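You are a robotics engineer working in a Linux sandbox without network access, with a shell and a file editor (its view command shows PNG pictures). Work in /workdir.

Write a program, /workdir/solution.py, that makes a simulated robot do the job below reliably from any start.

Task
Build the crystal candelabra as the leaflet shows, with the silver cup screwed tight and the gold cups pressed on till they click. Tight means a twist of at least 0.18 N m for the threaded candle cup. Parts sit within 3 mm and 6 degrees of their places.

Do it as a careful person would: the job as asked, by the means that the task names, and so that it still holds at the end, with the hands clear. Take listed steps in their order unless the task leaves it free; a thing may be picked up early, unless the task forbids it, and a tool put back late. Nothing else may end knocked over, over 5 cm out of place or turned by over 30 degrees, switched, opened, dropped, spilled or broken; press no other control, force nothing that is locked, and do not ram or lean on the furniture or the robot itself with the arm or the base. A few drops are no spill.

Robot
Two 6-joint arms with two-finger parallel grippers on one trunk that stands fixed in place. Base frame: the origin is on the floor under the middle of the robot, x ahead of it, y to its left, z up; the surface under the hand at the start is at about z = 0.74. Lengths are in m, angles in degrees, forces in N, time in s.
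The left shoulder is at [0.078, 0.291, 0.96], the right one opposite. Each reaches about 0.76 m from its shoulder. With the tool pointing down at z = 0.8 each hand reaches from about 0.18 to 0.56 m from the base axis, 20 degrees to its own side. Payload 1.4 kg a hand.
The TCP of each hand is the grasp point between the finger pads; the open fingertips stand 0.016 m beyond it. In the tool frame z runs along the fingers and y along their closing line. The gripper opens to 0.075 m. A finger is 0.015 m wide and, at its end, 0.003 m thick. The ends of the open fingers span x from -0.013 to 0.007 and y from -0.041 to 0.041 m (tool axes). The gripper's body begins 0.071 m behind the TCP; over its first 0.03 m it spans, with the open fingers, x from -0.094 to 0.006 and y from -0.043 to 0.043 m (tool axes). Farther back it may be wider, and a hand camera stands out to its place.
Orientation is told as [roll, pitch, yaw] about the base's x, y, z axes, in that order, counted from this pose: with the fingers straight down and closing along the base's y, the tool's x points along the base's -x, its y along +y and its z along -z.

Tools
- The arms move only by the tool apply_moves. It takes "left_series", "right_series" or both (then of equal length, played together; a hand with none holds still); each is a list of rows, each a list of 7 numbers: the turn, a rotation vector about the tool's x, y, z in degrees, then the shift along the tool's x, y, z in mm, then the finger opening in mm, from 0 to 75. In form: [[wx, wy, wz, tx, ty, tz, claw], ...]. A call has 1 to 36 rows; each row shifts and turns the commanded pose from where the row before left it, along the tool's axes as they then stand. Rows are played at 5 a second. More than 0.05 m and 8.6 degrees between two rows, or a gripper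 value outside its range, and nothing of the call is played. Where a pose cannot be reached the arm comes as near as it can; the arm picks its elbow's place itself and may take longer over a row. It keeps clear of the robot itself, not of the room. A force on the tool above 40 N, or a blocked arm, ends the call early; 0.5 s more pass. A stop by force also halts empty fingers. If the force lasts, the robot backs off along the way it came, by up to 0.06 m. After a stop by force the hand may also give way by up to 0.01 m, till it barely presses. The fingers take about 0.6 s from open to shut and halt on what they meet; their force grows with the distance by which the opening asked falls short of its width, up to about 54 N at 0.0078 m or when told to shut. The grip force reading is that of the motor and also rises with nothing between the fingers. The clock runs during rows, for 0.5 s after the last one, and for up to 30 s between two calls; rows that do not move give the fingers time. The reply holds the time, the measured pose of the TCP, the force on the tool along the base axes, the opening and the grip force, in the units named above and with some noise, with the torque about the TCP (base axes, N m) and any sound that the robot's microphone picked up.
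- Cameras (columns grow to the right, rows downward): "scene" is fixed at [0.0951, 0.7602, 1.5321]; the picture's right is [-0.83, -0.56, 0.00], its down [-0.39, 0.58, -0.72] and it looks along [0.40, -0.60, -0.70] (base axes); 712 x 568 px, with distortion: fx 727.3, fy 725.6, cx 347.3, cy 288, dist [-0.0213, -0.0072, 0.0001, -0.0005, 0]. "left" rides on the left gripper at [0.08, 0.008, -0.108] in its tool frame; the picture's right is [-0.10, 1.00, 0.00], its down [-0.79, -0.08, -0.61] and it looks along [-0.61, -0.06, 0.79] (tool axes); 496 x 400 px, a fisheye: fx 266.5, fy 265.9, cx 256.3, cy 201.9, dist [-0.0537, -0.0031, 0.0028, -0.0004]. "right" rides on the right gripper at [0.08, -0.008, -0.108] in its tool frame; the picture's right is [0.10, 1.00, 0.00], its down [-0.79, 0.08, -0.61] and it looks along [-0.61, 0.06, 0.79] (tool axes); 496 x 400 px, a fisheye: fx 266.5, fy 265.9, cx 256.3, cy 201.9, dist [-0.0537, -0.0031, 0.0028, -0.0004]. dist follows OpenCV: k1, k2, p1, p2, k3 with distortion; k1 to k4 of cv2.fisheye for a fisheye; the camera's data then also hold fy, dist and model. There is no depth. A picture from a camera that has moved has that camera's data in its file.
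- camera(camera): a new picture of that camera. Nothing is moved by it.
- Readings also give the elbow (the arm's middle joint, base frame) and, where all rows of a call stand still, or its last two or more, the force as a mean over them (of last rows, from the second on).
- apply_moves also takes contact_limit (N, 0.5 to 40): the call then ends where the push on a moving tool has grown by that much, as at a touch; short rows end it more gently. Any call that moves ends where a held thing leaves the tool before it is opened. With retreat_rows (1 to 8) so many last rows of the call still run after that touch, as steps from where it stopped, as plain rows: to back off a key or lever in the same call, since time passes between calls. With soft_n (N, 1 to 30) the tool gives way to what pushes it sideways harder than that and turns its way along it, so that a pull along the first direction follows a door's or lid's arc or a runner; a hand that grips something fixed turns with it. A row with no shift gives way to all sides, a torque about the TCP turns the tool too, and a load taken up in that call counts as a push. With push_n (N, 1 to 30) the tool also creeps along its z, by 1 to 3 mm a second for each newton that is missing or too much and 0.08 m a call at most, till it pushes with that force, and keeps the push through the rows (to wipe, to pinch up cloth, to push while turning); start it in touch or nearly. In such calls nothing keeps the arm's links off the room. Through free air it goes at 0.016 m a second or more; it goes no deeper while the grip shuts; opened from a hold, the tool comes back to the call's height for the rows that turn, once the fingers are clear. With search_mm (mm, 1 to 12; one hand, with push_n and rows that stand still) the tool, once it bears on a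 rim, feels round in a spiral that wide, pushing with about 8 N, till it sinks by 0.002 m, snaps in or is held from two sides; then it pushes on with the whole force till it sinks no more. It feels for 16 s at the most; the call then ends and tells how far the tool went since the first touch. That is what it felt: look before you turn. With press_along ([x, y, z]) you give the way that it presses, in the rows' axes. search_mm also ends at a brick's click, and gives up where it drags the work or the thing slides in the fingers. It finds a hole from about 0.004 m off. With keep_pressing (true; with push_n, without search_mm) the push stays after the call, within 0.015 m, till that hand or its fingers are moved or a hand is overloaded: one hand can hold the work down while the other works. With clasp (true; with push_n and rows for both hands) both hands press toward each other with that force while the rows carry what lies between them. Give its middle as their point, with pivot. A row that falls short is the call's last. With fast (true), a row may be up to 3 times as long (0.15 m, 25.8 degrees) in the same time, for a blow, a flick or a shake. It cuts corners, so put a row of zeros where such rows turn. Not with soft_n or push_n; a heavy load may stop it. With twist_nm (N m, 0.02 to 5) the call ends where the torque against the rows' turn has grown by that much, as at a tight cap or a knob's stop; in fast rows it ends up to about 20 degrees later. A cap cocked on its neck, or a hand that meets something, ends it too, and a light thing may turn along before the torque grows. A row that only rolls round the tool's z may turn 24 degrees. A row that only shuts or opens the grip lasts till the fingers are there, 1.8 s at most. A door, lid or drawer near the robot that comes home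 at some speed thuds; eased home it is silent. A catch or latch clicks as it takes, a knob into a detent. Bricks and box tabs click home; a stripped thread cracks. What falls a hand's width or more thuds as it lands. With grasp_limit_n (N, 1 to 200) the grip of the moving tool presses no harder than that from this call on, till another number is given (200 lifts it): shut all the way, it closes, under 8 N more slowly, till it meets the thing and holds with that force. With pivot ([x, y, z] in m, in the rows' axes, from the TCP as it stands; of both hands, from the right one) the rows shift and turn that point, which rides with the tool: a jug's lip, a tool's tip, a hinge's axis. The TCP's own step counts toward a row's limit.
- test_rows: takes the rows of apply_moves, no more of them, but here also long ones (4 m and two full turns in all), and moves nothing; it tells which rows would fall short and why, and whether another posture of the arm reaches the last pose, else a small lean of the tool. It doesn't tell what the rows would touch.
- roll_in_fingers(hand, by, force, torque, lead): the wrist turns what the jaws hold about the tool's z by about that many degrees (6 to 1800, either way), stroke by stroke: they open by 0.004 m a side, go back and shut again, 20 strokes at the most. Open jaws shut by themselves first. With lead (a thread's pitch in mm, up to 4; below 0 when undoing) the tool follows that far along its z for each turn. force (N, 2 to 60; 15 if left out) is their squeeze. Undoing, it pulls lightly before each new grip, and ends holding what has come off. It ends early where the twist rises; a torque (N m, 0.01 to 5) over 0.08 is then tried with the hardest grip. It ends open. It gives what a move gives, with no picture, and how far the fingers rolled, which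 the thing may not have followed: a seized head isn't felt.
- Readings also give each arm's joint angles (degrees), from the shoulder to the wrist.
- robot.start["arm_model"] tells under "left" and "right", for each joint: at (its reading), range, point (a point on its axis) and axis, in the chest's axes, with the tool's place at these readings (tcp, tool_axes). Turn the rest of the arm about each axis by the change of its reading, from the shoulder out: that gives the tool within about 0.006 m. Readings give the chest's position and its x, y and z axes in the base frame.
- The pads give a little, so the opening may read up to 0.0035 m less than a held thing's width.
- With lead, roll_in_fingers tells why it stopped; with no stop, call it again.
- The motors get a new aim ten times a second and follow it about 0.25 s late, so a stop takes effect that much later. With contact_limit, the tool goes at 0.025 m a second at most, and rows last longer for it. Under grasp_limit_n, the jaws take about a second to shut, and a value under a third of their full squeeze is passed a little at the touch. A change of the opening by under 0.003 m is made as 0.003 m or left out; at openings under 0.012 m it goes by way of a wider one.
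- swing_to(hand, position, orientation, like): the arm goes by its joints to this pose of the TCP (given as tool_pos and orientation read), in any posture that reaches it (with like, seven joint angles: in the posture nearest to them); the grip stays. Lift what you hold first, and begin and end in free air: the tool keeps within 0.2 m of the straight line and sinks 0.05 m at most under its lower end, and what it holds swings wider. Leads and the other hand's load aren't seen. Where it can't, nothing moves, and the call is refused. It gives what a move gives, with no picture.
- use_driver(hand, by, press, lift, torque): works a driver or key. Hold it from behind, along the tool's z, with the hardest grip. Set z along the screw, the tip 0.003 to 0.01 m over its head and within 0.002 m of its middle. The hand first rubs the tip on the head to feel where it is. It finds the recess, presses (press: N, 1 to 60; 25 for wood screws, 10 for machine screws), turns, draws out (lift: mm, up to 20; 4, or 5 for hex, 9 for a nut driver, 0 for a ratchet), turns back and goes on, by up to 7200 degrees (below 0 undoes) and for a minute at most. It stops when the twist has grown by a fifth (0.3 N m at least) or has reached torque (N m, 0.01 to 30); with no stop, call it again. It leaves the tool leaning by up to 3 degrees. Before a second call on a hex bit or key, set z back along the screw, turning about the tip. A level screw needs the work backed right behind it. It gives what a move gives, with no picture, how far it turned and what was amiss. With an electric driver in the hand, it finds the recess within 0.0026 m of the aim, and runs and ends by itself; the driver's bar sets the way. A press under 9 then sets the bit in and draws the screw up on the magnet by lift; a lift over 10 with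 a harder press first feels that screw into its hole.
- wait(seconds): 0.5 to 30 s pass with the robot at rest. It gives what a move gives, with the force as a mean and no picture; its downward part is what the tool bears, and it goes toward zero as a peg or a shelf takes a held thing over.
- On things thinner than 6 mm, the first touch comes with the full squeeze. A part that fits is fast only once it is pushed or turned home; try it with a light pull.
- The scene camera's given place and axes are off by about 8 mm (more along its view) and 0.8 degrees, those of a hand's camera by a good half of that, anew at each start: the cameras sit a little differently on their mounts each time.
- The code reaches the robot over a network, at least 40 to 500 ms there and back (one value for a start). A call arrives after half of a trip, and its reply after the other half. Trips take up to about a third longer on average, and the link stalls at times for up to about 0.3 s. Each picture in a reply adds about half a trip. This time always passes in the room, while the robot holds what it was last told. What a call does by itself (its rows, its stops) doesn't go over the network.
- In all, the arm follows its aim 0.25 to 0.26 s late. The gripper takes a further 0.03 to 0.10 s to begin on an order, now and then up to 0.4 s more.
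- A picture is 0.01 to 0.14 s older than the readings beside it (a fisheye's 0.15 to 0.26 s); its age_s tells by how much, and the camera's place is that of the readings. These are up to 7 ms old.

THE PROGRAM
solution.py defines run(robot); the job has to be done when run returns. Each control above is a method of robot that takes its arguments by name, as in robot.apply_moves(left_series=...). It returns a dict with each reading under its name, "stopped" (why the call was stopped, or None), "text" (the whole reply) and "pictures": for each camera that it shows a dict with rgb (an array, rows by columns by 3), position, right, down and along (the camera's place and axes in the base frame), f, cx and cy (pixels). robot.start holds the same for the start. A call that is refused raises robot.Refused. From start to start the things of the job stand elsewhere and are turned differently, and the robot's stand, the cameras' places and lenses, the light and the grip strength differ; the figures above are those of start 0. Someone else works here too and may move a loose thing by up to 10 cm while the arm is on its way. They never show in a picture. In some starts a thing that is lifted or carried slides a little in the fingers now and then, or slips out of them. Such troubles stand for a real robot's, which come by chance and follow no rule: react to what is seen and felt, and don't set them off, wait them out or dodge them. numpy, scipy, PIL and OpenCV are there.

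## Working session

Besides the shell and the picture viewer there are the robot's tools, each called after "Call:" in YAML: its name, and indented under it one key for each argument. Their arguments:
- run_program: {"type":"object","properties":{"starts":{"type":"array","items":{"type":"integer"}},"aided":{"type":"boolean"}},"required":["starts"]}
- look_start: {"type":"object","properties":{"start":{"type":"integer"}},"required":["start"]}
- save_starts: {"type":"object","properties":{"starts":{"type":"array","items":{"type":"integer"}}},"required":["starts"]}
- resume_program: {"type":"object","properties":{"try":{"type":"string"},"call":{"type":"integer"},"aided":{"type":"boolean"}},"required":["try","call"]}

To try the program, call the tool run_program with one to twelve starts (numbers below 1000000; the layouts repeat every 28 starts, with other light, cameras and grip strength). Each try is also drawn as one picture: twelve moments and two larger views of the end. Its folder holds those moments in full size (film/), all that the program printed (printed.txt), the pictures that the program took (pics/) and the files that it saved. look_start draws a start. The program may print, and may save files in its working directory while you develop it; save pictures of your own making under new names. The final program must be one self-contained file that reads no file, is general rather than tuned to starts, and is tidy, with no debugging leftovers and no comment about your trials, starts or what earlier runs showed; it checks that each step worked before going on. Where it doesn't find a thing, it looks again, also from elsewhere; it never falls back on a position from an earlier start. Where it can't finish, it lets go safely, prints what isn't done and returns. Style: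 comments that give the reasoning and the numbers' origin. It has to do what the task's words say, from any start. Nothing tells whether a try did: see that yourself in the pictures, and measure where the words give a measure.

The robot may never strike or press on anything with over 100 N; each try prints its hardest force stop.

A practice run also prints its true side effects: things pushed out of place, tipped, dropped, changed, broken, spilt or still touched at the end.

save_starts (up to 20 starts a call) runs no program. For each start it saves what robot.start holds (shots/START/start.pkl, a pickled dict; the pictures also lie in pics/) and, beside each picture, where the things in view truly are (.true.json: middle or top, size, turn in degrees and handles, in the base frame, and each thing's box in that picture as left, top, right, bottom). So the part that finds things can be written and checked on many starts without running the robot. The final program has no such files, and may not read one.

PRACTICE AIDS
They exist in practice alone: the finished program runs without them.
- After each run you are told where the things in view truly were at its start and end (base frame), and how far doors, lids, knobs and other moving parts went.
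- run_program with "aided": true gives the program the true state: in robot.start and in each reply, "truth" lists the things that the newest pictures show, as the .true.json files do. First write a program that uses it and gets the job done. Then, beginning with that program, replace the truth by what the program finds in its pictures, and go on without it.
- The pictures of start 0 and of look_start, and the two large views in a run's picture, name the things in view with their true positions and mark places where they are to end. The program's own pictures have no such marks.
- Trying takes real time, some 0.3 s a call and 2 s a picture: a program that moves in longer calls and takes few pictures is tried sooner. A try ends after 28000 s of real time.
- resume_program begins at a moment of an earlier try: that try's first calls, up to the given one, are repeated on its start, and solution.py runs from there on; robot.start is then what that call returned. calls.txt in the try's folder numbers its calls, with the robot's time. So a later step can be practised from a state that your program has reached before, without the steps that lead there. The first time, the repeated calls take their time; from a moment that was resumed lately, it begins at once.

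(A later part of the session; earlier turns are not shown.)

```bash
cd /workdir; cat src/45_calib.py src/47_chart.py
```

```text
def find_features(picture):
    """SIFT points off the gripper, as rays in the camera's axes and unit descriptors."""
    grey = cv2.cvtColor(picture.rgb, cv2.COLOR_RGB2GRAY)
    mask = cv2.erode(picture.free.astype(np.uint8), np.ones((9, 9), np.uint8))
    points, looks = cv2.SIFT_create(contrastThreshold=0.02).detectAndCompute(grey, mask)
    if len(points) < 2:
        return np.zeros((0, 3)), np.zeros((0, 128), np.float32)
    # Large blobs shift with the viewpoint. OpenCV's SIFT reads a quarter pixel too far.
    small = np.array([p.size < 6 for p in points])
    rays = picture.local_rays(np.array([p.pt for p in points]) - 0.25)
    return rays[small], np.sqrt(looks / looks.sum(1, keepdims=True))[small]


def match_features(a, b):
    """Index pairs that choose each other clearly and agree on one relative camera pose."""
    (rays_a, looks_a), (rays_b, looks_b) = a, b
    none = np.zeros((0, 2), int)
    if min(len(rays_a), len(rays_b)) < 15:
        return none
    alike = looks_a @ looks_b.T
    best = alike.argmax(1)
    second, first = (1 - np.partition(alike, -2, axis=1)[:, -2:]).T
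    i = np.nonzero((alike.argmax(0)[best] == np.arange(len(best))) & (first < 0.64 * second))[0]
    if len(i) < 15:
        return none
    u, v = rays_a[i], rays_b[best[i]]
    _, good = cv2.findEssentialMat(u[:, :2] / u[:, 2:], v[:, :2] / v[:, 2:], np.eye(3), cv2.RANSAC, 0.999, 0.004)
    return none if good is None or good.sum() < 15 else np.c_[i, best[i]][good[:, 0] > 0]


class Calibration:
    """Bundle adjustment of the arms' errors on whatever points the pictures share."""

    # What the model leaves unexplained in a single picture (play in the joints).
    PLAY = np.r_[[0.07 * DEG] * 3, [0.15 * MM] * 3]

    def __init__(self, models):
        self.models, self.pictures, self.features, self.matches = models, [], [], []

    def add(self, picture):
        features = find_features(picture)
        self.matches += [(len(self.features), k, match_features(features, known))
                         for k, known in enumerate(self.features)]
        self.pictures.append(picture)
        self.features.append(features)

    def tracks(self):
        """Chains of matched points, one per picture at most, as (picture, track, ray) arrays."""
        chain = {}
        for i, k, pairs in sorted(self.matches, key=lambda m: -len(m[2])):
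            for a, b in pairs.tolist():
                one, two = chain.setdefault((i, a), {i: a}), chain.setdefault((k, b), {k: b})
                if one is not two and not one.keys() & two.keys():
                    one.update(two)
                    chain.update({seen: one for seen in two.items()})
        chains = [c for c in {id(c): c for c in chain.values()}.values() if len(c) >= 3]
        seen = [(i, n, self.features[i][0][a]) for n, c in enumerate(chains) for i, a in c.items()]
        if len(chains) < 100:
            raise Trouble("the pictures share too few points to calibrate the arms")
        return [np.array(column) for column in zip(*seen)]

    def solve(self, rough=20.0):
        """Fit the errors; `rough` is how many pixels the present model may be off."""
        shot, track, local = self.tracks()
        count, points, each = len(self.pictures), track.max() + 1, len(ArmModel.USUAL)
        focal = self.pictures[0].focal[0]
        nudges, weight, far = np.zeros((count, 6)), np.ones(len(shot)), np.ones(len(shot))
        prior = np.r_[ArmModel.SCATTER, ArmModel.SCATTER, np.tile(self.PLAY, count)] ** -2.0

        def total(index, size, values):
            out = np.zeros((size,) + values.shape[1:])
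            np.add.at(out, index, values)
            return out

        # The tolerance shrinks step by step, so that wrong matches drop out as the model improves.
        for tolerance in np.r_[np.geomspace(rough, 0.7, 14), [0.7] * 4]:
            eye = np.array([p.camera.p for p in self.pictures])[shot]
            ray = np.einsum("nij,nj->ni", np.array([p.camera.R for p in self.pictures])[shot], local)
            for _ in range(2):
                across = (np.eye(3) - ray[:, :, None] * ray[:, None]) * (weight / far**2)[:, None, None]
                place = np.linalg.solve(total(track, points, across) + 1e-9 * np.eye(3),
                                        total(track, points, across @ eye[..., None]))[..., 0]
                far = np.maximum(norm(place[track] - eye), 0.1)
            to = unit(place[track] - eye)
            miss = (to - ray) * focal
            weight = (1 + (norm(miss) / tolerance) ** 2) ** -2.0 * (far > 0.1) + 1e-6
            by_point = (np.eye(3) - to[:, :, None] * to[:, None]) * (focal / far)[:, None, None]
            J = np.concatenate([skew(ray) * focal, -by_point, by_point], 2)
            weighted = J.transpose(0, 2, 1) * (weight * 2 / tolerance**2)[:, None, None]
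            H, g = weighted @ J, (weighted @ miss[..., None])[..., 0]
            # Eliminate the points (Schur complement), which leaves six unknowns a picture.
            cross = np.zeros((count, 6, points, 3))
            cross[shot, :, track] = H[:, :6, 6:]
            inner = np.linalg.inv(total(track, points, H[:, 6:, 6:]) + 0.01 * np.eye(3))
            through = (cross.reshape(-1, points, 3).transpose(1, 0, 2) @ inner).transpose(1, 0, 2).reshape(6 * count, -1)
            S = -through @ cross.reshape(6 * count, -1).T
            b = total(shot, count, g[:, :6]).ravel() - through @ total(track, points, g[:, 6:]).ravel()
            T = np.c_[np.zeros((6 * count, 2 * each)), np.eye(6 * count)]
            for i, (picture, own) in enumerate(zip(self.pictures, total(shot, count, H[:, :6, :6]))):
                rows, first = slice(6 * i, 6 * i + 6), each * HANDS.index(picture.hand)
                S[rows, rows] += own
                T[rows, first:first + each] = picture.model.camera_slopes(picture.read, picture.torque)
            now = np.concatenate([self.models[h].errors - ArmModel.USUAL for h in HANDS] + [nudges.ravel()])
            step = -np.linalg.solve(T.T @ S @ T + np.diag(prior), T.T @ b + prior * now)
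            for k, hand in enumerate(HANDS):
                self.models[hand].set(self.models[hand].errors + step[each * k:each * (k + 1)])
            nudges += step[2 * each:].reshape(-1, 6)
            for picture, nudge in zip(self.pictures, nudges):
                picture.place(nudge)
        self.nudges = nudges
        self.support = np.bincount(shot, norm(miss) < 1, count)
        self.points = place[np.bincount(track, norm(miss) < 0.7, points) >= 4]
        return float(np.median(norm(miss)))



# ======================================================================================
# Finding things on the table
# ======================================================================================

OBLONG = (CROSS_ARM, EMPTY_BLOCK, CANDLE_BLOCK)
# The colours of things, the main one first, as `tints` gives them (red over green, green over blue).
GOLD, DULL_GOLD, WOOD, GREY = (0.25, 0.72), (0.18, 0.5), (0.31, 0.4), (0, 0)
COLOURS = {FOOT: [GOLD], CROSS_ARM: [GOLD, DULL_GOLD], RING: [DULL_GOLD, GOLD], GOLD_CUP: [DULL_GOLD, GOLD],
           EMPTY_BLOCK: [WOOD], CANDLE_BLOCK: [WOOD], DISH: [GREY], LARGE_BALL: [GREY], SILVER_CUP: [(0.12, 0.03)],
           SMALL_BALL: [(0.44, -0.12)], DROP: [(0.28, -0.44), (0.12, -0.2), GOLD, DULL_GOLD], CANDLE: [(0.3, -0.05)]}


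def grid(*axes):
    return np.stack(np.meshgrid(*axes, indexing="ij"), -1)


def disc(radius):
    return cv2.getStructuringElement(cv2.MORPH_ELLIPSE, (2 * radius + 1, 2 * radius + 1))


def tints(picture):
    """Per pixel: brightness, red over green, green over blue (logarithms) and edge strength, less those of the mat."""
    mix = np.array([[1 / 3, 1 / 3, 1 / 3], [1, -1, 0], [0, 1, -1]], np.float32)
    logs = np.log(cv2.GaussianBlur(picture.rgb.astype(np.float32), (0, 0), 0.7) + 8) @ mix.T
    slope = np.sqrt(sum((cv2.Scharr(logs, cv2.CV_32F, *d) ** 2).sum(2) for d in ((1, 0), (0, 1)))) / 32
    values = np.dstack([logs, cv2.GaussianBlur(slope, (0, 0), 1.5)])
    # Most of what lies in the arms' reach is bare mat.
    pixels = picture.project(grid(np.arange(0.25, 0.65, 0.01), np.arange(-0.55, 0.55, 0.01), [TABLE]))
    shown = sample(picture.free, pixels, cv2.INTER_NEAREST) > 0
    return values - np.median(sample(values, pixels[shown]) if shown.sum() > 50 else values[picture.free > 0], 0)


def oddness(values):
    """How little such tints look like the mat or a shadow on it: from 1 on, something is there."""
    return np.maximum.reduce([values[..., 3] / 0.035, norm(values[..., 1:3]) / 0.07, values[..., 0] / 0.35])


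def resting(shape, tilt, yaw):
    """The pose in which a shape rests on the table with its middle over the origin."""
    R = about(2, yaw) @ about(1, tilt)
    return Pose(R, np.r_[-(R @ shape.middle)[:2], TABLE - (shape.hull @ R[2]).min()])


class Chart:
    """The table from above, as most of the pictures that look past the known bodies agree on it.

    Each cell holds the tints there and the slant of the lines of sight (x and y per height).
    """

    CELL, LEVEL = 2 * MM, TABLE + 8 * MM
    CELLS = grid(np.arange(0.14, 0.86, CELL), np.arange(-0.76, 0.76, CELL), [LEVEL])[:, :, 0]

    def __init__(self, pictures, known):
        self.pictures = pictures
        layers = np.full((len(pictures),) + self.CELLS.shape[:2] + (6,), np.nan, np.float16)
        for layer, picture in zip(layers, pictures):
            way = picture.camera.p - self.CELLS
            steep = norm(way[..., :2]) < 1.4 * way[..., 2]
            pixels = picture.project(self.CELLS[steep])
            shown = sample(picture.blank(picture.free.copy(), known + picture.others), pixels, cv2.INTER_NEAREST)
            values = np.c_[sample(tints(picture), pixels), way[steep][:, :2] / way[steep][:, 2:]]
            layer[steep] = np.where(shown[:, None], values, np.nan)
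        layers.sort(0)
        middle = np.maximum(np.isfinite(layers[..., 0]).sum(0) - 1, 0) // 2
        self.values = np.nan_to_num(np.take_along_axis(layers, middle[None, :, :, None], 0)[0].astype(np.float32))

    def footprint(self, body):
        """The cells under a body that stands over the origin, on a square round it."""
        half = int(body.shape.radius / self.CELL) + 7
        mask = np.zeros((2 * half + 1, 2 * half + 1), np.uint8)
        for solid in body.shape.solids:
            dots = (body.pose @ solid.creases[0])[:, 1::-1] / self.CELL + half
            cv2.fillConvexPoly(mask, cv2.convexHull((dots * 4).astype(np.int32)), 1, shift=2)
        return mask

    def erase(self, body):
        near = norm(self.CELLS - body.middle) < body.shape.radius + 12 * MM
        near[near] = body.distance(self.CELLS[near]) < 12 * MM
        self.values[near, :4] = 0

    def seeds(self, shape, tilt, count):
        """The likeliest places of a shape that rests with this tilt: how likely, and the poses worth trying there."""
        odd = np.clip(oddness(self.values), 0, 1)
        alike = np.exp(-0.5 * (norm(self.values[:, :, None, 1:3] - COLOURS[shape]) / 0.13) ** 2) * odd[..., None]
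        # Its main colour has to be near, and it is no piece of something much wider than itself.
        evidence = np.minimum(alike.max(2), cv2.dilate(alike[..., 0], disc(11)))
        if shape not in OBLONG and shape is not FOOT:
            evidence *= 1 - cv2.dilate(cv2.erode((odd > 0.6).astype(np.uint8), disc(19)), disc(21))
        yaws = np.arange(0, 180, 5) if shape in OBLONG else np.arange(0, 360, 20) if tilt % 180 else [0]
        bodies, maps = [Body(shape, resting(shape, tilt * DEG, yaw * DEG)) for yaw in yaws], []
        for inside in map(self.footprint, bodies):
            beside = cv2.dilate(inside, disc(6)) - cv2.dilate(inside, disc(3))
            maps.append(cv2.filter2D(evidence, -1, inside / inside.sum() - 0.8 * beside / beside.sum()))
        maps, seeds = np.array(maps), []
        # What stands higher than the chart's level shows too far from the cameras.
        places = self.CELLS[..., :2] + self.values[..., 4:] * (min(bodies[0].middle[2], TABLE + 30 * MM) - self.LEVEL)
        best = maps.max(0) * (np.hypot(places[..., 0] - 0.06, np.abs(places[..., 1]) - 0.3) < 0.79)  # about in reach
        while len(seeds) < count and best.max() > 0.12:
            apart = norm(self.CELLS - self.CELLS[np.unravel_index(best.argmax(), best.shape)])
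            near, at = maps[:, apart < 9 * MM], places[apart < 9 * MM]
            good = np.nonzero(near.max(1) >= (1 if shape in OBLONG else 0.75) * near.max())[0]
            seeds.append((best.max(), [bodies[k].pose.shifted(np.r_[at[near[k].argmax()], 0]) for k in good]))
            best[apart < max(28 * MM, 0.6 * shape.radius)] = 0
        return seeds

    def clutter(self):
        """Surface dots of whatever else stands on the mat, as high as no two pictures show the mat behind it."""
        odd = cv2.morphologyEx((oddness(self.values) > 1).astype(np.uint8), cv2.MORPH_OPEN, disc(3))
        odd = ndimage.binary_fill_holes(odd & (self.CELLS[..., 0] > 0.27))[::4, ::4]  # the mat's front edge is nearer
        heights = np.arange(2, 320, 8) * MM
        points = (self.CELLS[::4, ::4] * [1, 1, 0])[:, :, None] + UP * (TABLE + heights[:, None])
        through = np.zeros((odd.sum(), len(heights)))
        for picture in self.pictures:
            bare = picture.blank(picture.free & (oddness(tints(picture)) < 0.6), picture.others)
            below = points[odd][..., 2] < picture.camera.p[2] - 0.03
            through += below * sample(cv2.erode(bare, disc(1)), picture.project(points[odd]), cv2.INTER_NEAREST)
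        solid = np.zeros(points.shape[:3], bool)
        solid[odd] = np.logical_and.accumulate(through < 2, 1)
        return points[solid & ~ndimage.binary_erosion(solid, border_value=1)]


def best_views(body, pictures, others, count):
    """The pictures that show most of a body."""
    dots = body.dots()[::max(1, len(body.shape.dots) // 24)]
    worth = []
    for picture in pictures:
        shown = dots[sample(picture.free, picture.project(dots), cv2.INTER_NEAREST) > 0]
        if len(shown):
            shown = shown[~hidden(shown + UP * 8 * MM, picture.camera.p, others + picture.others)]
        worth.append(len(shown) / norm(picture.camera.p - body.middle) ** 2)
    return [pictures[k] for k in np.argsort(worth)[::-1][:count] if worth[k] > 0]


def on_table(body, shift, spin, rise=0.0):
    """A guess for a body that may have been shifted and turned on the table."""
    upright = body.shape not in OBLONG and abs(body.pose.axis[2]) > 0.99
    return Guess([body], freedom([shift, shift, rise], 0, 0 if upright else spin))


def try_poses(shape, poses, pictures, others, rise=0.0):
    """Fit a shape from the most promising of these poses; returns the best guess, with its score."""
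    views = best_views(Body(shape, poses[0]), pictures, others, 8)
    shift, spin = (9 * MM, 3 * DEG) if shape in OBLONG else (5 * MM, 7 * DEG)
    guesses = [on_table(Body(shape, pose), shift, spin, max(rise - 1.5 * MM, 0)) for pose in poses]
    if len(guesses) > 5:
        guesses = sorted(guesses, key=lambda guess: -search(guess, views[:5], others, 400, 1.5))[:5]
    for k, rough in enumerate(guesses):
        search(rough, views, others, 600, 1.5)
        guesses[k] = on_table(rough.bodies[0], 2 * MM, spin / 2, rise)
        search(guesses[k], views, others, 600)
        fit([guesses[k]], views, others)
    return max(guesses, key=lambda guess: guess.score)
```

```bash
cd /workdir; cat src/50_motion.py src/55_grips.py
```

```text
# ======================================================================================
# Keeping clear of things, and moving an arm
# ======================================================================================

class Obstacles:
    """Surface dots to keep clear of, sorted into cells so that most can be ruled out at once."""

    def __init__(self, dots):
        dots = np.concatenate([[(0, 0, -1.0)], *dots])
        cells, index, self.counts = np.unique(np.floor(dots / (16 * MM)) @ [1, 1e3, 1e6],
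                                              return_inverse=True, return_counts=True)
        self.dots, self.firsts = dots[np.argsort(index)], np.cumsum(self.counts) - self.counts
        low, high = np.minimum.reduceat(self.dots, self.firsts), np.maximum.reduceat(self.dots, self.firsts)
        self.centres, self.radii = (low + high) / 2, norm(high - low) / 2

    def gap(self, body, within):
        """The body's distance from the dots at each of its poses, told only up to `within`."""
        poses = body.pose[...]
        gaps, middles, reach = np.full(len(poses.p), within), poses @ body.shape.middle, body.shape.radius + within
        beyond = np.maximum(middles.min(0, initial=9) - self.centres, self.centres - middles.max(0, initial=-9)).max(1)
        cells = np.nonzero(beyond < self.radii + reach)[0]
        pose, cell = np.nonzero(cdist(middles, self.centres[cells]) < self.radii[cells] + reach)
        cell = cells[cell]
        rough = body.shape.distance(poses[pose].local(self.centres[cell]))
        np.minimum.at(gaps, pose, rough + self.radii[cell])
        near = (rough - self.radii[cell] < gaps[pose]) & (gaps[pose] > 0)
        pose, cell = pose[near], cell[near]
        counts = self.counts[cell]
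        dot = np.repeat(self.firsts[cell] - np.cumsum(counts) + counts, counts) + np.arange(counts.sum())
        pose = np.repeat(pose, counts)
        np.minimum.at(gaps, pose, body.shape.distance(poses[pose].local(self.dots[dot])))
        return gaps


def height(body):
    """How far the body's lowest point is above the table."""
    return body.pose.p[..., 2] + (body.pose.R[..., 2, :] @ body.shape.hull.T).min(-1) - TABLE


def off_trunk(body):
    """How far a body is from where the controller would hold it off the robot itself.

    Postures that it refuses come within about 0.025 m of a bench (x up to 0.153, z up to 0.855) or of
    the arms' stands on it (0.054 m round each first axis, z up to 1.005).
    """
    x, y, z = np.moveaxis(body.pose.p[..., None, :] + body.shape.corners @ body.pose.R.swapaxes(-1, -2), -1, 0)
    stand = np.hypot(np.maximum(np.hypot(x - 0.06, np.abs(y) - 0.3) - 0.054, 0), np.maximum(z - 1.005, 0))
    return np.minimum(np.hypot(np.maximum(x - 0.153, 0), np.maximum(z - 0.855, 0)), stand).min(-1) - 0.022


def ways_out(tool):
    """Directions in which an open hand may leave what stands between its fingers."""
    level = unit(tool.axis * [1, 1, 0] - 0.01 * tool.R[:, 0])
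    return unit(np.array([-tool.axis, UP - tool.axis, UP, -level, 0.3 * UP - level]))


def joint_line(a, b, step):
    """Postures from a (left out) to b, so that no part of the arm moves much more than a step between two."""
    count = max(1, math.ceil(norm((b - a) * JOINT_LEVERS) / step))
    return a + (b - a) * (np.arange(1, count + 1) / count)[:, None]


JOINT_LEVERS = np.array([0.5, 0.5, 0.45, 0.25, 0.2, 0.14])  # about how far the hand is from each axis


class Arm:
    """One arm in true coordinates, with the part that it holds."""

    def __init__(self, rig, hand):
        self.rig, self.hand, self.model = rig, hand, ArmModel(hand)
        self.aim, self.claw = self.read, 75 * MM
        self.held = self.grip = self.way = None  # the part, its pose in the tool frame, and the kind of grip
        self.load = NO_LOAD  # what the command makes up for

    @property
    def other(self):
        return self.rig.arms[OTHER[self.hand]]

    def reading(self, name):
        return np.asarray(self.rig.reading[f"{self.hand}_{name}"], float)

    @property
    def read(self):
        roll, pitch, yaw = self.reading("orientation") * DEG
        return Pose(about(2, yaw) @ about(1, pitch) @ about(0, roll) @ np.diag([-1.0, 1, -1]), self.reading("tool_pos"))

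    @property
    def q(self):
        read = inverse(self.model.stated, self.read)
        return self.model.true_joints(read, self.model.torque(read, self.load))

    @property
    def tool(self):
        return forward(self.model.base, self.q)

    @property
    def gap(self):
        return float(self.reading("finger_gap"))

    def joints(self, tool):
        return inverse(self.model.base, tool)

    def bodies(self, q=None, gap=None):
        """Fingers, palm, camera and links, now or at the given postures."""
        q = self.q if q is None else q
        origins, axes = link_frames(self.model.base, q)
        links = [Body(shape, Pose(axes[..., k, :, :], origins[..., k, :])) for k, shape in LINK_SHAPES.items()]
        return gripper(self.hand, forward(self.model.base, q), self.gap if gap is None else gap) + links

    def clearance(self, q, obstacles, gap=None, cargo=None, within=0.03, table=True):
        """For each posture, how far the arm and its cargo (a body in the tool frame) are from table and obstacles."""
        bodies = self.bodies(q, gap)
        if cargo:
            bodies.append(Body(cargo.shape, forward(self.model.base, q) @ cargo.pose))
        clear = np.minimum.reduce([height(body) for body in bodies if table] + [np.full(len(q), within)]
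                                  + [off_trunk(body) for body in bodies[:4] + bodies[6:]])
        for body in bodies:
            live = np.nonzero(clear > 0)[0]
            clear[live] = np.minimum(clear[live], obstacles.gap(Body(body.shape, body.pose[live]), within))
        return clear

    @property
    def cargo(self):
        return self.held and Body(self.held.shape, self.grip)

    def route(self, goal, obstacles, margin=18 * MM):
        """A free way to a posture: straight if it can be, else over a roadmap whose legs are checked on demand."""
        ends = np.array([self.q, goal])
        room = self.clearance(ends, obstacles, cargo=self.cargo)
        room -= 0.3 * np.abs(room)

        def free(q):
            # Near an end that is itself close to something, the margin is only built up gradually.
            need = (room + cdist(q * JOINT_LEVERS, ends * JOINT_LEVERS) ** 2 / 1.5).min(1)
            return self.clearance(q, obstacles, cargo=self.cargo, within=margin) >= np.minimum(need, margin)

        nodes, random = ends, np.random.default_rng(0)
        blocked, known = {}, set()
        for spread in (0, 0.15, 0.3, 0.6):
            if spread:
                more = ends[0] + (ends[1] - ends[0]) * random.uniform(-0.1, 1.1, (150, 1)).clip(0, 1)
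                more += random.normal(0, spread, more.shape) - np.array([0, 1, 0.5, -1, 0, 0]) * spread
                # The way out of a tight place is mostly straight back or up.
                for tool in (forward(self.model.base, end) for end in ends if len(nodes) == 2):
                    out = ways_out(tool)[:, None] * np.array([0.03, 0.06, 0.11])[:, None]
                    more = np.r_[self.joints(tool.shifted(np.r_[out.reshape(-1, 3), out[:, 2] + 0.1 * UP])), more]
                more = more[self.model.slack(more) > 1 * DEG]
                nodes = np.r_[nodes, more[free(more)][:80]]
            cost, hands = cdist(nodes * JOINT_LEVERS, nodes * JOINT_LEVERS) + 0.05, forward(self.model.base, nodes).p
            legs, news = hands - hands[:, None], list(blocked.items())
            for _ in range(80):
                # Legs that take the hand past a place where another leg was blocked are tried later.
                for (i, k), place in news:
                    share = np.clip((legs * (place - hands)[:, None]).sum(2) / (norm(legs) ** 2 + 1e-9), 0, 1)
                    cost += 0.08 * np.exp(-(norm((hands - place)[:, None] + share[..., None] * legs) / 0.04) ** 2)
                    cost[i, k] = cost[k, i] = np.inf
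                before, path = dijkstra(cost, indices=1, return_predecessors=True)[1], [0]
                if before[0] < 0:
                    break
                while path[-1] != 1:
                    path.append(before[path[-1]])
                for leg in zip(path, path[1:]):
                    if leg not in known:
                        line = joint_line(nodes[leg[0]], nodes[leg[1]], 12 * MM)
                        if len(hits := line[~free(line)]):
                            news = [(leg, forward(self.model.base, hits[len(hits) // 2]).p)]
                            blocked.update(news)
                            break
                    known.add(leg)
                else:
                    return nodes[path]
        if margin > 10 * MM:
            return self.route(goal, obstacles, 7 * MM)
        raise Trouble(f"no free way for the {self.hand} arm")

    def rows(self, aims):
        """Rows that take the commanded pose through these poses."""
        rows = []
        for aim in aims:
            move = np.r_[rotvec(self.aim.R.T @ aim.R) / DEG, self.aim.local(aim.p) / MM]
            rows.append([*move.tolist(), float(np.clip(self.claw / MM, 0, 75))])
            self.aim = aim
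        return rows

    def play(self, aims, **options):
        """Command these poses in turn; returns why the move was stopped, if it was."""
        for first in range(0, len(aims), 36):
            stopped = self.rig.call("apply_moves", **{f"{self.hand}_series": self.rows(aims[first:first + 36])}, **options)
            if not stopped and "out of reach" in self.rig.reading["text"]:
                stopped = "held back by its reach"
            if stopped:
                self.aim = self.command(self.q, self.load)
                return stopped
        return None

    def command(self, q, load):
        """What to ask of the soft joints so that they come to rest at q under this load."""
        lead = load_torque(self.model.base, q, load) / STIFFNESS
        return forward(self.model.stated, self.model.read_joints(q, load) - lead)

    @property
    def lag(self):
        """How far the tool trails its command for other reasons than its load: friction, or a touch."""
        return self.aim.minus(self.command(self.q, self.load))

    def follow(self, nodes):
        """Travel through these postures, at some two thirds of what a row may do."""
        # The commanded pose is only known by adding up rows; on average it has no lag.
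        self.aim = self.aim.plus(-0.3 * self.lag)
        legs = [joint_line(a, b, 2 * MM) for a, b in zip(nodes, nodes[1:])]
        corners = np.cumsum([len(leg) for leg in legs]) - 1
        dense, aims, last = self.command(np.concatenate(legs), self.load), [], self.aim
        for k in range(corners[-1] + 1):
            move = dense[k].minus(last)
            if k in corners or norm(move[:3]) > 7 * DEG or norm(move[3:]) > 35 * MM:
                aims.append(last := dense[k])
        if stopped := self.play(aims + [last]):
            raise Trouble(f"the {self.hand} arm was {stopped}")

    def glide(self, goal, step=10 * MM, load=None, **options):
        """Move the tool straight to a pose, keeping its present lag; a new load is taken up first."""
        start, lag, load = self.tool, self.lag, self.load if load is None else load
        move, aims = goal.minus(start), []
        ramp = int(norm(load[:3] - self.load[:3]) / 3)
        for k in range(ramp):
            force = self.load[:3] + (load[:3] - self.load[:3]) * (k + 1) / (ramp + 1)
            aims.append(self.command(self.q, np.r_[force, load[3:]]).plus(lag))
        count = max(1, math.ceil(norm(move[3:]) / step), math.ceil(norm(move[:3]) / (5 * DEG)))
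        q = self.joints(start.plus(move * (np.arange(1, count + 1) / count)[:, None]))
        if self.model.slack(q).min() < -1 * DEG:
            raise Trouble(f"out of reach of the {self.hand} arm")
        line, self.load = self.command(q, load).plus(lag), load
        return self.play(aims + [line[k] for k in [*range(count), count - 1]], **options)

    def settle(self, goal, within=1 * MM, tries=3):
        """Work off what friction has left of a move."""
        for _ in range(tries):
            if norm(goal.p - self.tool.p) < within:
                break
            self.glide(goal)

    def weight(self, share=1.0):
        """The load of the part in the fingers."""
        weight, middle = WEIGHTS[self.held.shape]
        return np.r_[-UP * weight * share, self.grip @ (UP * middle * MM)]

    def set_claw(self, opening, **options):
        self.claw = opening
        return self.play([self.aim], **options)



# ======================================================================================
# Choosing grips. Costs are in no unit: up to about 1 is comfortable, 3 is just possible.
# ======================================================================================

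SPINS = np.arange(36) * 10 * DEG
# Spots on the pad (x, z in the tool frame, mm) that may bear on a part, and what each costs: the
# nearer to the fingertips, the less pad there is round it.
PAD_SPOTS = (((-2, 1), 0.0), ((0, 6), 0.1), ((1, 9.5), 0.3), ((3, 11.5), 0.6), ((3, 13), 1.2))
# Where each part can be gripped: place (mm), width there (mm), heading of the fingers' plane, and
# whether the part can be put into its seat that way.
HOLDS = {
    FOOT: [((0, 0, 138), 7, 0, True)], LARGE_BALL: [((0, 0, 17), 41, 0, True)], SMALL_BALL: [((0, 0, 15), 35, 0, True)],
    RING: [((0, 0, 8), 27.5, 0, True)], DISH: [((0, 0, 8.5), 53.6, 0, True)], CANDLE: [((0, 0, 66), 20.4, 0, True)],
    DROP: [((0, 0, 52.5), 16, 0, True), ((0, 0, 27), 8.4, 0, False)],
    GOLD_CUP: [((0, 0, 25), 29, 0, True), ((0, 0, 4), 18, 0, False)],
    SILVER_CUP: [((0, 0, 31), 29, 0, True), ((0, 0, 7), 18, 0, False)],
    CROSS_ARM: [((0, -32, 8), 11, 90, True), ((0, -32, 8), 11, -90, True), ((-32, 0, 8), 11, 0, False), ((-32, 0, 8), 11, 180, False)]}
# Where a part can be pinched just to move it about: from and to which height (mm), its width there (mm),
# and how far from square to its axis the fingers may close (degrees).
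PINCHES = {DROP: [(52, 53, 16, 35), (18, 40, 8.4, 50), (27, 36, 8.4, 80)], LARGE_BALL: [(16, 22, 41, 33)],
           SMALL_BALL: [(14, 19, 35, 33)], RING: [(6, 9, 27.5, 15)], DISH: [(7, 9, 53.6, 8)], CANDLE: [(30, 75, 20.4, 25)],
           GOLD_CUP: [(18, 30, 29, 40)], SILVER_CUP: [(24, 36, 29, 40)]}
FLOOR = 1.2 * MM  # how near to the table the open fingertips may be planned

# A way to hold a part: the tool's pose in the part's frame, the place that is gripped and its width, the spot of
# the pads that bears on it, and a cost. The pitch is 0 with the fingers pointing down the part's axis and grows
# as they lean forward. `seats` tells whether the part can be seated that way, `square` whether it is no mere pinch.
Grip = collections.namedtuple("Grip", "tool place width spot cost pitch seats square")
Grip.__hash__, Grip.__eq__ = object.__hash__, object.__eq__
# A grip at one place: the tool's pose there, the offset from which the hand comes, how far the fingers are
# open, and how much higher than that pose it has to begin for the open fingers to clear the table.
Reach = collections.namedtuple("Reach", "cost arm part grip tool way opening lift")


def square_grip(hold, pitch, spot, cost):
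    place, width, heading, seats = hold
    R, place, spot = attitude(heading * DEG, pitch * DEG), np.array(place) * MM, np.array([spot[0], 0, spot[1]]) * MM
    return Grip(Pose(R, place - R @ spot), place, width * MM, spot, cost, pitch, seats, True)


@functools.cache
def grips_of(shape):
    """The grips in which the fingers close on the intended place and the part stays off the palm."""
    def fits(grip):
        gaps = [body.distance(shape.dots).min() for body in gripper("left", grip.tool, grip.width + 2 * MM)]
        return min(gaps[:2]) > 0 and min(gaps[2:]) > 4 * MM

    grips = (square_grip(hold, pitch, *spot) for hold in HOLDS[shape] for pitch in range(-180, 180, 6) for spot in PAD_SPOTS)
    return list(filter(fits, grips))


def strain(arm, q):
    """A cost for postures near a joint's stop or with the elbow nearly straight; inf when out of reach."""
    slack = np.minimum(arm.model.slack(q), np.nan_to_num(q[..., 2] + 70 * DEG))
    return np.where(slack > 2 * DEG, np.maximum(1 - slack / (14 * DEG), 0) ** 2 * 1.5, np.inf)


def crowding(clear, least=1.5 * MM):
    """A cost for passing close to things."""
    return np.where(clear > least, np.maximum(1 - clear / (9 * MM), 0) ** 2 * 2, np.inf)


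def finger_height(tools, opening):
    return np.minimum(*[height(finger) for finger in gripper("left", tools, opening)[:2]])


def ranked(arm, tools, cost, opening, obstacles, kind=None, band=0.0, putting=False):
    """Add to the costs of tool poses what it takes an arm to get there and away.

    Gives (cost, index, offset to come from) for the best pose of each kind, as far as it is within `band`
    of the best of all, cheapest first. Checking for room is slow, so it is done for promising poses only.
    """
    q, kind = arm.joints(tools), np.zeros(len(cost), int) if kind is None else kind
    # The wrist should be turned no further than need be, above all where the work is fine.
    cost = cost + strain(arm, q) + (0.4 if putting else 0.15) * np.nan_to_num(q[:, 4:] ** 2).sum(1)
    todo, best, found = np.nonzero(np.isfinite(cost))[0], np.full(kind.max(initial=0) + 1, np.inf), {}
    over = [height(body) for body in gripper(arm.hand, tools[todo], opening[todo])]
    cost[todo] += np.where(np.minimum(*over[:2]) > 0.99 * FLOOR, crowding(over[2]) + crowding(over[3] - 2 * MM), np.inf)
    todo, batch = todo[np.argsort(cost[todo])], 60
    while len(todo := todo[cost[todo] < np.minimum(best[kind[todo]], best.min() + band)]):
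        some, todo, batch = todo[:batch], todo[batch:], min(2 * batch, 1000)
        cost[some] += crowding(arm.clearance(q[some], obstacles, opening[some], within=9 * MM, table=False))
        some = some[cost[some] < np.minimum(best[kind[some]], best.min() + band)]
        back = -tools.axis[some, None]
        ways = 0 * back + 30 * MM * UP if putting else 40 * MM * unit(np.concatenate([UP + back, 0 * back + UP, back], 1))
        path = arm.joints(tools[some, None, None].shifted(ways[:, :, None] * np.array([0.25, 0.6, 1])[:, None]))
        trip = strain(arm, path)
        ok = np.isfinite(trip)
        gaps = np.broadcast_to(opening[some, None, None], ok.shape)[ok]
        trip[ok] += crowding(arm.clearance(path[ok], obstacles, gaps, within=9 * MM, table=False))
        trip = trip.max(2) + 0.05 * np.arange(ways.shape[1])
        for k, way, total in zip(some, ways[np.arange(len(some)), trip.argmin(1)], cost[some] + 0.5 * trip.min(1)):
            if total < best[kind[k]]:
                best[kind[k]], found[kind[k]] = total, (total, k, way)
    return sorted(entry for entry in found.values() if entry[0] <= best.min() + band)


def spins_for(part, grips):
    """The turns about a part's own axis at which each grip is worth trying (turns x grips)."""
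    if abs(part.pose.axis[2]) > 0.98:
        return SPINS[::18, None] if part.shape is CROSS_ARM else SPINS[:, None]
    # On a part that lies, the fingers close level at just two turns.
    up, across = part.pose.R[2], np.array([grip.tool.R[:, 1] for grip in grips])
    middle = math.atan2(up[1], up[0]) - np.arctan2(across[:, 1], across[:, 0])
    return np.array([middle + (side * 90 + bank) * DEG for side in (1, -1) for bank in (0, -10, 10, -20, 20)])


def reaches(arm, part, costs, obstacles, band=0.0, putting=False):
    """How an arm can grip a part where it is, or is to be put, cheapest first; `costs` maps the grips to try to theirs."""
    grips = list(costs)
    if not grips:
        return []
    spins, kind = (a.ravel() for a in np.broadcast_arrays(spins_for(part, grips), np.arange(len(grips))))
    tools = part.pose @ Pose(about(2, spins), np.zeros(3)) @ Pose.stack([grip.tool for grip in grips])[kind]
    cost = np.array(list(costs.values()))[kind] + 3 * np.abs(tools.R[:, 2, 1])
    opening = np.minimum(np.array([grip.width for grip in grips])[kind] + (10 if putting else 15) * MM, 75 * MM)
    return [Reach(total, arm, part, grips[kind[k]], tools[k], way, opening[k], 0.0)
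            for total, k, way in ranked(arm, tools, cost, opening, obstacles, kind, band, putting)]


def pinch(arm, part, obstacles, seed):
    """The best of many random pinches, for a part that lies too far or too near to something for a square grip.

    The fingers may close aslant to the part, which then turns between them, and on a slope; the lower
    fingertip then sweeps the table while the hand comes down.
    """
    random, rows, best = np.random.default_rng(seed), np.array(PINCHES[part.shape], float), None
    ahead = math.atan2(*(part.middle - arm.model.base.p)[1::-1])
    for round_ in range(7):
        if best and round_ % 2:
            numbers = (chosen + random.normal(0, 0.03, (10000, 8)) * random.uniform(0.2, 1.5, (10000, 1))).clip(0, 0.999)
        elif best and best.cost < 3.5:
            break
        else:
            numbers = random.random((200000, 8))
        row, along, heading, lean, roll, inward, across, spare = numbers.T
        low, high, width, most = (rows[(row * len(rows)).astype(int)] * [MM, MM, MM, DEG]).T
        heading = (heading - 0.5) * 240 * DEG
        R = attitude(ahead + heading, lean * 62 * DEG, heading + (roll - 0.5) * 280 * DEG)
        skew_, slope = np.abs(np.arcsin(R[:, :, 1] @ part.pose.axis)), np.abs(np.arcsin(R[:, 2, 1]))
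        # The spot lies 2 to 12 mm in from the pad's end, and the pad widens from 9 mm there at 45 degrees.
        inward, spare = (2 + 10 * inward**2) * MM, (7 + 11 * spare) * MM
        across = 2 * MM + across * (4 * MM + inward)
        depth = np.minimum.reduce([inward, across, (9 * MM + inward - across) * 0.7])
        spot, place = np.c_[7 * MM - across, 0 * across, 16 * MM - inward], UP * (low + (high - low) * along)[:, None]
        tools = Pose(R, part.pose @ place - apply(R, spot))
        live = np.nonzero((skew_ < most) & (slope < 40 * DEG) & np.isfinite(arm.joints(tools)).all(1))[0]
        live = live[finger_height(tools[live], width[live] - 1 * MM) > 0.5 * MM]
        # A slender part that lies aslant between the pads, which are some 12 mm wide there, needs more room.
        opening = (width + spare + 12 * MM * np.sin(skew_)) / np.cos(skew_) if part.shape is DROP else width + spare
        opening = np.minimum(opening[live], 75 * MM)
        lift = np.maximum(FLOOR - finger_height(tools[live], opening), 0)
        cost = ((skew_ / (45 * DEG)) ** 2 + (slope / (30 * DEG)) ** 2 + (3 * MM / depth) ** 2 + (8 * MM / spare) ** 2)[live]
        cost[cost > (best.cost if best else np.inf)] = np.inf
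        for total, i, way in ranked(arm, tools[live].shifted(UP * lift[:, None]), cost, opening, obstacles):
            if not best or total < best.cost:
                k = live[i]
                grip = Grip(part.pose.inv() @ tools[k], place[k], width[k], spot[k], cost[i], None, False, False)
                best, chosen = Reach(total, arm, part, grip, tools[k], way, opening[i], lift[i]), numbers[k]
    return best


def cheapest(options):
    return min(filter(None, options), key=lambda option: option[0], default=None)
```

```bash
cd /workdir; cat src/60_rig.py src/70_survey.py
```

```text
# ======================================================================================
# The robot with what it knows of the table, and its skills
# ======================================================================================

class Part(Body):
    """A part of the kit."""

    def __init__(self, shape, pose):
        super().__init__(shape, pose)
        self.built, self.host = False, None  # whether it is in its place, and on which part

    def __str__(self):
        return self.shape.name


class Rig:
    def __init__(self, robot):
        self.robot, self.reading = robot, robot.start
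        self.arms = {hand: Arm(self, hand) for hand in HANDS}
        self.parts, self.clutter, self.heard = [], np.zeros((0, 3)), ""

    def call(self, control, **arguments):
        self.reading = getattr(self.robot, control)(**arguments)
        self.heard += str(self.reading.get("heard", ""))
        for arm in self.arms.values():
            if arm.held:
                arm.held.pose = arm.tool @ arm.grip
        return self.reading["stopped"]

    def picture(self, arm):
        data = self.robot.camera(camera=arm.hand)["pictures"][arm.hand]
        return Picture(data, arm.model, arm.gap, arm.other.bodies(), arm.load)

    def others(self, *parts):
        return [part for part in self.parts if part not in parts]

    def family(self, part):
        """The part with all that sits on it."""
        return [part] + [member for child in self.parts if child.host is part for member in self.family(child)]

    def obstacles(self, arm=None, but=()):
        """What stands on the table and, for a given arm, the other arm too."""
        bodies = self.others(*but, *[a.held for a in self.arms.values()])
        if arm:
            bodies += arm.other.bodies() + [part for part in [arm.other.held] if part and part not in but]
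        return Obstacles([self.clutter] + [body.dots() for body in bodies])

    def park(self, arm):
        side = SIDE[arm.hand]
        rest = arm.joints(Pose(attitude(10 * DEG * side, 25 * DEG), [0.33, 0.38 * side, 1.03]))
        if np.abs(arm.q - rest).max() > 3 * DEG:
            arm.follow(arm.route(rest, self.obstacles(arm)))

    def travel(self, arm, q):
        """Take an arm to a posture; the other one steps aside if it is in the way."""
        obstacles = self.obstacles(arm)
        near = Obstacles([body.dots() for body in arm.other.bodies()])
        if not arm.other.held and min(near.gap(b, 0.03).min() for b in arm.bodies(joint_line(arm.q, q, 0.03))) < 0.02:
            self.park(arm.other)
            obstacles = self.obstacles(arm)
        arm.follow(arm.route(q, obstacles))

    # ---- taking things -----------------------------------------------------------------

    def grip_costs(self, arm, grip, tools, obstacles, spare, ways, floor=1.5 * MM):
        """The cost of reaching each tool pose with the fingers open by `spare` more than the grip needs.

        `ways` are offsets (poses x ways x 3) from which the hand may come. Returns costs and the best offsets.
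        """
        cost, best = strain(arm, arm.joints(tools)), ways[:, 0].copy()
        opening = min(grip.width + spare, 75 * MM)
        bodies = gripper(arm.hand, tools, opening)
        cost[np.minimum(height(bodies[0]), height(bodies[1])) < floor] = np.inf
        cost += crowding(height(bodies[3]) - 2 * MM) + crowding(height(bodies[2]))
        live = np.nonzero(np.isfinite(cost))[0]
        if len(live):
            cost[live] += crowding(arm.clearance(arm.joints(tools[live]), obstacles, opening, within=9 * MM, table=False))
            live = live[np.isfinite(cost[live])]
        if len(live):
            shifts = ways[live, :, None] * np.array([0.25, 0.6, 1])[:, None]
            q = arm.joints(Pose(tools.R[live, None, None], tools.p[live, None, None] + shifts))
            trip = strain(arm, q).max(2)
            ok = np.isfinite(trip)
            if ok.any():
                clear = arm.clearance(q[ok].reshape(-1, 6), obstacles, opening, within=9 * MM, table=False)
                trip[ok] += crowding(clear).reshape(-1, 3).max(1)
            trip += 0.05 * np.arange(trip.shape[1])
            cost[live] += 0.5 * trip.min(1)
            best[live] = ways[live, trip.argmin(1)]
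        return cost, best

    def way_to_take(self, arm, part, grip, obstacles):
        """The cheapest way for an arm to take a part with this grip: cost, tool pose, where it comes from."""
        tools = part.pose @ spins_of(part.shape) @ grip.tool
        ways = unit(np.stack([UP - tools.axis, 0 * tools.p + UP, -tools.axis], 1)) * 40 * MM
        cost, ways = self.grip_costs(arm, grip, tools, obstacles, SPARE, ways)
        # The fingers should close level, and the wrist be turned no further than need be.
        cost += 6 * np.abs(tools.R[:, 2, 1]) + 0.15 * np.nan_to_num(arm.joints(tools)[:, 4:] ** 2).sum(1)
        best = np.argmin(cost)
        return cost[best], tools[best], ways[best]

    def way_to_put(self, arm, grip, seats, obstacles, rise=30 * MM):
        """The cheapest of the part's end poses for this grip: cost and that pose."""
        tools = seats @ grip.tool
        cost, _ = self.grip_costs(arm, grip, tools, obstacles, 10 * MM, 0 * tools.p[:, None] + UP * rise)
        cost += 0.4 * np.nan_to_num(arm.joints(tools)[:, 4:] ** 2).sum(1)
        best = np.argmin(cost)
        return cost[best], seats[best]

    def refit(self, part, pictures, shift, turn_=0.0):
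        """Find a part that rests on the table again, near where it was."""
        guess = Guess([part], freedom([shift, shift, 0], 0, turn_))
        others = self.others(part)
        search(guess, pictures, others, 800, 1.5)
        fit([guess], pictures, others)
        return guess

    def take(self, arm, part, grip, force):
        _, tool, way = self.way_to_take(arm, part, grip, self.obstacles())
        arm.claw = min(grip.width + SPARE, 75 * MM)
        self.travel(arm, arm.joints(tool.shifted(way)))
        before = part.pose
        round_ = part.shape is not CROSS_ARM and part.pose.axis[2] > 0.9
        guess = self.refit(part, [self.picture(arm)], 3 * MM, 0 if round_ else 4 * DEG)
        tool = part.pose @ before.inv() @ tool
        arm.settle(tool.shifted(way * 0.5), 2 * MM, 1)
        arm.glide(tool)
        arm.settle(tool, 1.2 * MM)
        self.close_on(arm, part, grip, force)
        arm.glide(arm.tool.shifted(UP * 30 * MM), load=arm.weight())

    def close_on(self, arm, part, grip, force):
        arm.set_claw(0, grasp_limit_n=force)
        if not -4 * MM < arm.gap - grip.width < 2.5 * MM:
            raise Trouble(f"the fingers closed to {arm.gap / MM:.1f} mm on the {part}")
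        # The pads square the part up and centre it.
        held = arm.tool.inv() @ part.pose
        place = held @ (np.array(HOLDS[part.shape][grip.hold][0]) * MM)
        across = held.R @ grip.tool.R[:, 1] if part.shape is CROSS_ARM else unit(np.eye(3)[1] - held.axis * held.axis[1])
        across = across * np.sign(across[1])
        arm.held, arm.grip, arm.way = part, held.turned(swing(across, np.eye(3)[1]), place).shifted([0, -place[1], 0]), grip
        part.pose = arm.tool @ arm.grip

    def held_guess(self, arm, loose=1.0):
        """The part in the fingers can slide between the pads and swivel about the closing line."""
        tool = arm.tool
        sizes = np.r_[1 * DEG, 2 * DEG * loose, 1 * DEG, 1.5 * MM * loose, 0.7 * MM, 1.5 * MM * loose]
        return Guess([arm.held], np.kron(np.eye(2), tool.R) * sizes, tool @ arm.way.spot)

    def see_held(self, arm, pictures, loose=1.0):
        guess, others = self.held_guess(arm, loose), self.others(arm.held)
        search(guess, pictures, others)
        fit([guess], pictures, others, play=0.3 if len(pictures) == 1 else 2)
        arm.grip = arm.tool.inv() @ arm.held.pose
        return guess

    def let_go(self, arm, spare=10 * MM):
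        if norm(arm.load[:3]) > 1:
            arm.glide(arm.tool, load=arm.weight(0))
        part, arm.held = arm.held, None
        arm.set_claw(min(arm.gap + spare + 2 * MM, 75 * MM))
        return part

    def back_off(self, arm, far=35 * MM):
        """Draw the open hand out along whichever line leaves most room."""
        tool, obstacles = arm.tool, self.obstacles(arm)
        ways = ways_out(tool) * far
        q = arm.joints(tool.shifted(ways[:, None] * np.array([0.2, 0.45, 0.7, 1])[:, None]))
        reach = (arm.model.slack(q) > 1 * DEG).all(1)
        room = np.full(len(ways), -1.0)
        room[reach] = np.log(np.maximum(arm.clearance(q[reach].reshape(-1, 6), obstacles), 1e-4) / 1e-4).reshape(-1, 4).sum(1)
        arm.glide(tool.shifted(ways[np.argmax(room)]), load=NO_LOAD)

    # ---- looking -----------------------------------------------------------------------

    def viewpoint(self, arm, spot, merit, far=(0.14, 0.24), obstacles=None, hiding=(), spots=None):
        """A posture from which the arm's camera sees a spot; `merit` rates the directions toward the camera."""
        random, count = np.random.default_rng(1), 6000
        out = unit(random.normal(size=(count, 3)))
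        out[:, 2] = np.abs(out[:, 2]) * 1.15 - 0.15
        out, distance = unit(out), random.uniform(*far, count)
        # The spot is to lie in the half of the picture that the fingers leave free.
        tilt = about(0, random.uniform(8, 26, count) * DEG) @ about(1, random.uniform(-35, 35, count) * DEG)
        down = unit(np.cross(out, random.normal(size=(count, 3))))
        R = np.stack([np.cross(down, -out), down, -out], -1) @ tilt.swapaxes(1, 2)
        q = arm.joints(Pose(R, spot + out * distance[:, None]) @ arm.model.mount.inv())
        cost = strain(arm, q) - merit(out) + 6 * distance + 0.5 * np.nan_to_num(norm((q - arm.q) * JOINT_LEVERS))
        order = np.argsort(cost)[:np.isfinite(cost).sum()]
        obstacles, spots = obstacles or self.obstacles(arm), np.array([spot] if spots is None else spots)
        for some in np.array_split(order, max(1, len(order) // 25)):
            for k in some[arm.clearance(q[some], obstacles, cargo=arm.cargo) > 22 * MM]:
                if hidden(spots, spot + out[k] * distance[k], hiding).mean() < 0.3:
                    return q[k]
        raise Trouble(f"the {arm.hand} camera has no view of the work")


SPARE = 16 * MM

# Postures of the left arm (degrees; the right one mirrors them) from which its camera covers its half
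# of the table. They were picked to tell as much as can be about the arm's errors, with the hand above
# z = 0.95 (the rod ends at 0.91) and short of the leaflet.
SURVEY = np.array([(-9, -10, 25, 68, 3, -22), (-34, 19, -6, 78, 33, -92), (-30, 33, -30, 72, 14, -106),
                   (8, 49, -48, 67, -1, -110), (-25, 5, 16, 79, -25, -101), (-40, 5, 25, 10, 15, -60),
                   (29, 28, -20, 77, 3, -39), (-4, 22, -10, 78, 0, -26), (-19, 18, -7, 62, 3, 20),
                   (-27, 30, -25, 77, -1, 37), (-45, 12, 5, 30, -5, 10), (-7, 17, 4, 78, 24, 65), (2, 27, -20, 78, 0, 60),
                   (-29, 51, -52, 48, -2, 110), (1, 42, -38, 56, -1, 110),
                   (33, 28, -22, 70, -23, 89), (37, 7, 10, 65, -36, 77), (41, -33, 41, 59, -23, 46),
                   (30, -15, 45, 10, -45, 50)]) * DEG


# What is to be found, large things first, and the tilts (degrees) in which each can rest, the usual one first.
LARGE = {FOOT: 1, CROSS_ARM: 1, EMPTY_BLOCK: 1, CANDLE_BLOCK: 1}
SMALL = {SMALL_BALL: 1, LARGE_BALL: 2, DISH: 3, DROP: 4, RING: 1, GOLD_CUP: 2, SILVER_CUP: 1}
RESTS = {FOOT: (0,), CROSS_ARM: (0,), EMPTY_BLOCK: (0,), CANDLE_BLOCK: (0,), DISH: (0, 180), SMALL_BALL: (0, 81, 47),
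         LARGE_BALL: (0, 75, 43), DROP: (84.5,), RING: (0, 90), GOLD_CUP: (90, 0, 180), SILVER_CUP: (90, 0, 180),
         CANDLE: (90, 0)}
# A fit that is right scores 0.3 to 0.8, one to the wrong thing seldom over 0.2.
SURE, LIKELY = 0.25, 0.2


class Surveyor(Fitter):
    def look_round(self):
        pictures = []
        for arm in self.arms.values():
            self.park(arm.other)
            arm.claw = 75 * MM
            for posture in SURVEY * np.where([1, 0, 0, 0, 1, 1], SIDE[arm.hand], 1):
                self.travel(arm, posture)
                pictures.append(self.picture(arm))
        self.park(arm)
        return pictures

    def first_look(self):
        # Until the table has been seen, anything may stand on it as high as the rod, or as the leaflet at the back.
        across = np.arange(-0.75, 0.75, 0.015)
        self.clutter = np.r_[grid(np.arange(0.2, 0.71, 0.015), across, [0.915]).reshape(-1, 3),
                             grid([0.70], across, np.arange(0.93, 1.1, 0.015)).reshape(-1, 3)]
        return self.look_round()

    def count(self, shape):
        return sum(part.shape is shape for part in self.parts)

    def find(self, chart, shape, count, tilts, least, rise=0.0):
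        """Add up to `count` things of a shape that the chart shows; returns the places that were in doubt."""
        seeds = sorted((seed for tilt in tilts for seed in chart.seeds(shape, tilt, count + 3)), key=lambda s: -s[0])
        guesses = []
        for strength, poses in seeds:
            if sum(guess.score > SURE for guess in guesses) < count * len(tilts) + (shape in OBLONG) and strength > 0.5 * seeds[0][0]:
                guess = try_poses(shape, poses, chart.pictures, self.parts, rise)
                if all(norm(guess.centre - known.centre) > 5 * MM or len(tilts) > 1 for known in guesses):
                    guesses.append(guess)
                    guess.strength = strength
        print(shape.name, [f"{g.score:.2f}/{g.strength:.2f}" for g in guesses])
        doubts = []
        for guess in sorted(guesses, key=lambda guess: -guess.score - 0.3 * guess.strength):
            body = guess.bodies[0]
            if all(part.distance(body.dots()).min() > -2.5 * MM for part in self.parts):
                if count and guess.score > least:
                    self.parts.append(Part(shape, body.pose))
                    chart.erase(body)
                    count -= 1
                else:
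                    doubts.append(body.middle)
        return doubts

    def level(self, pictures):
        """Turn and lift the arms' frame so that the things found stand on a level table at its stated height."""
        parts = [part for part in self.parts if part.shape is not CANDLE]
        places, heights = np.array([part.middle for part in parts]), np.array([height(part) for part in parts])
        middle = places.mean(0)
        slopes = np.c_[places[:, 1] - middle[1], middle[0] - places[:, 0], np.ones(len(parts))]
        *tilt, lift = np.linalg.solve(slopes.T @ slopes + np.diag([0.003, 0.003, 0]), -slopes.T @ heights)
        move = Pose(np.eye(3), np.zeros(3)).turned(turn(np.r_[tilt, 0]), middle).shifted(UP * lift)
        for arm in self.arms.values():
            base = move @ arm.model.base
            arm.model.set(np.r_[arm.model.errors[:18], rotvec(base.R), base.p - arm.model.stated.p])
        for picture in pictures:
            picture.camera, picture.tool = move @ picture.camera, move @ picture.tool
            picture.others = [Body(body.shape, move @ body.pose) for body in picture.others]
        for part in self.parts:
            part.pose = part.pose.shifted(move @ part.middle - part.middle)

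    def take_stock(self, pictures):
        """Find the whole kit, and what else is in the way."""
        for counts, rise in ((LARGE, 4 * MM), (SMALL, 1.5 * MM)):
            chart = Chart(pictures, self.parts)
            for least in (SURE, LIKELY):
                for shape, count in counts.items():
                    if missing := count - self.count(shape):
                        self.find(chart, shape, missing, RESTS[shape][:1], least, rise)
            self.level(pictures)
            for block in [part for part in self.parts if part.shape is CANDLE_BLOCK and not self.count(CANDLE)]:
                self.parts += [Part(CANDLE, block.pose @ Pose(np.eye(3), hole * MM)) for hole in CANDLE_HOLES]
        for part in self.parts:
            part.pose = part.pose.shifted(UP * (5 * MM * (part.shape is CANDLE) - height(part)))
            others = self.others(part)
            guess = on_table(part, 1.5 * MM, 2 * DEG)
            fit([guess], best_views(part, pictures, others, 8), others)
            part.score = guess.score
        chart = Chart(pictures, self.parts)
        for part in self.parts:
            chart.erase(part)
        self.clutter = chart.clutter()
```

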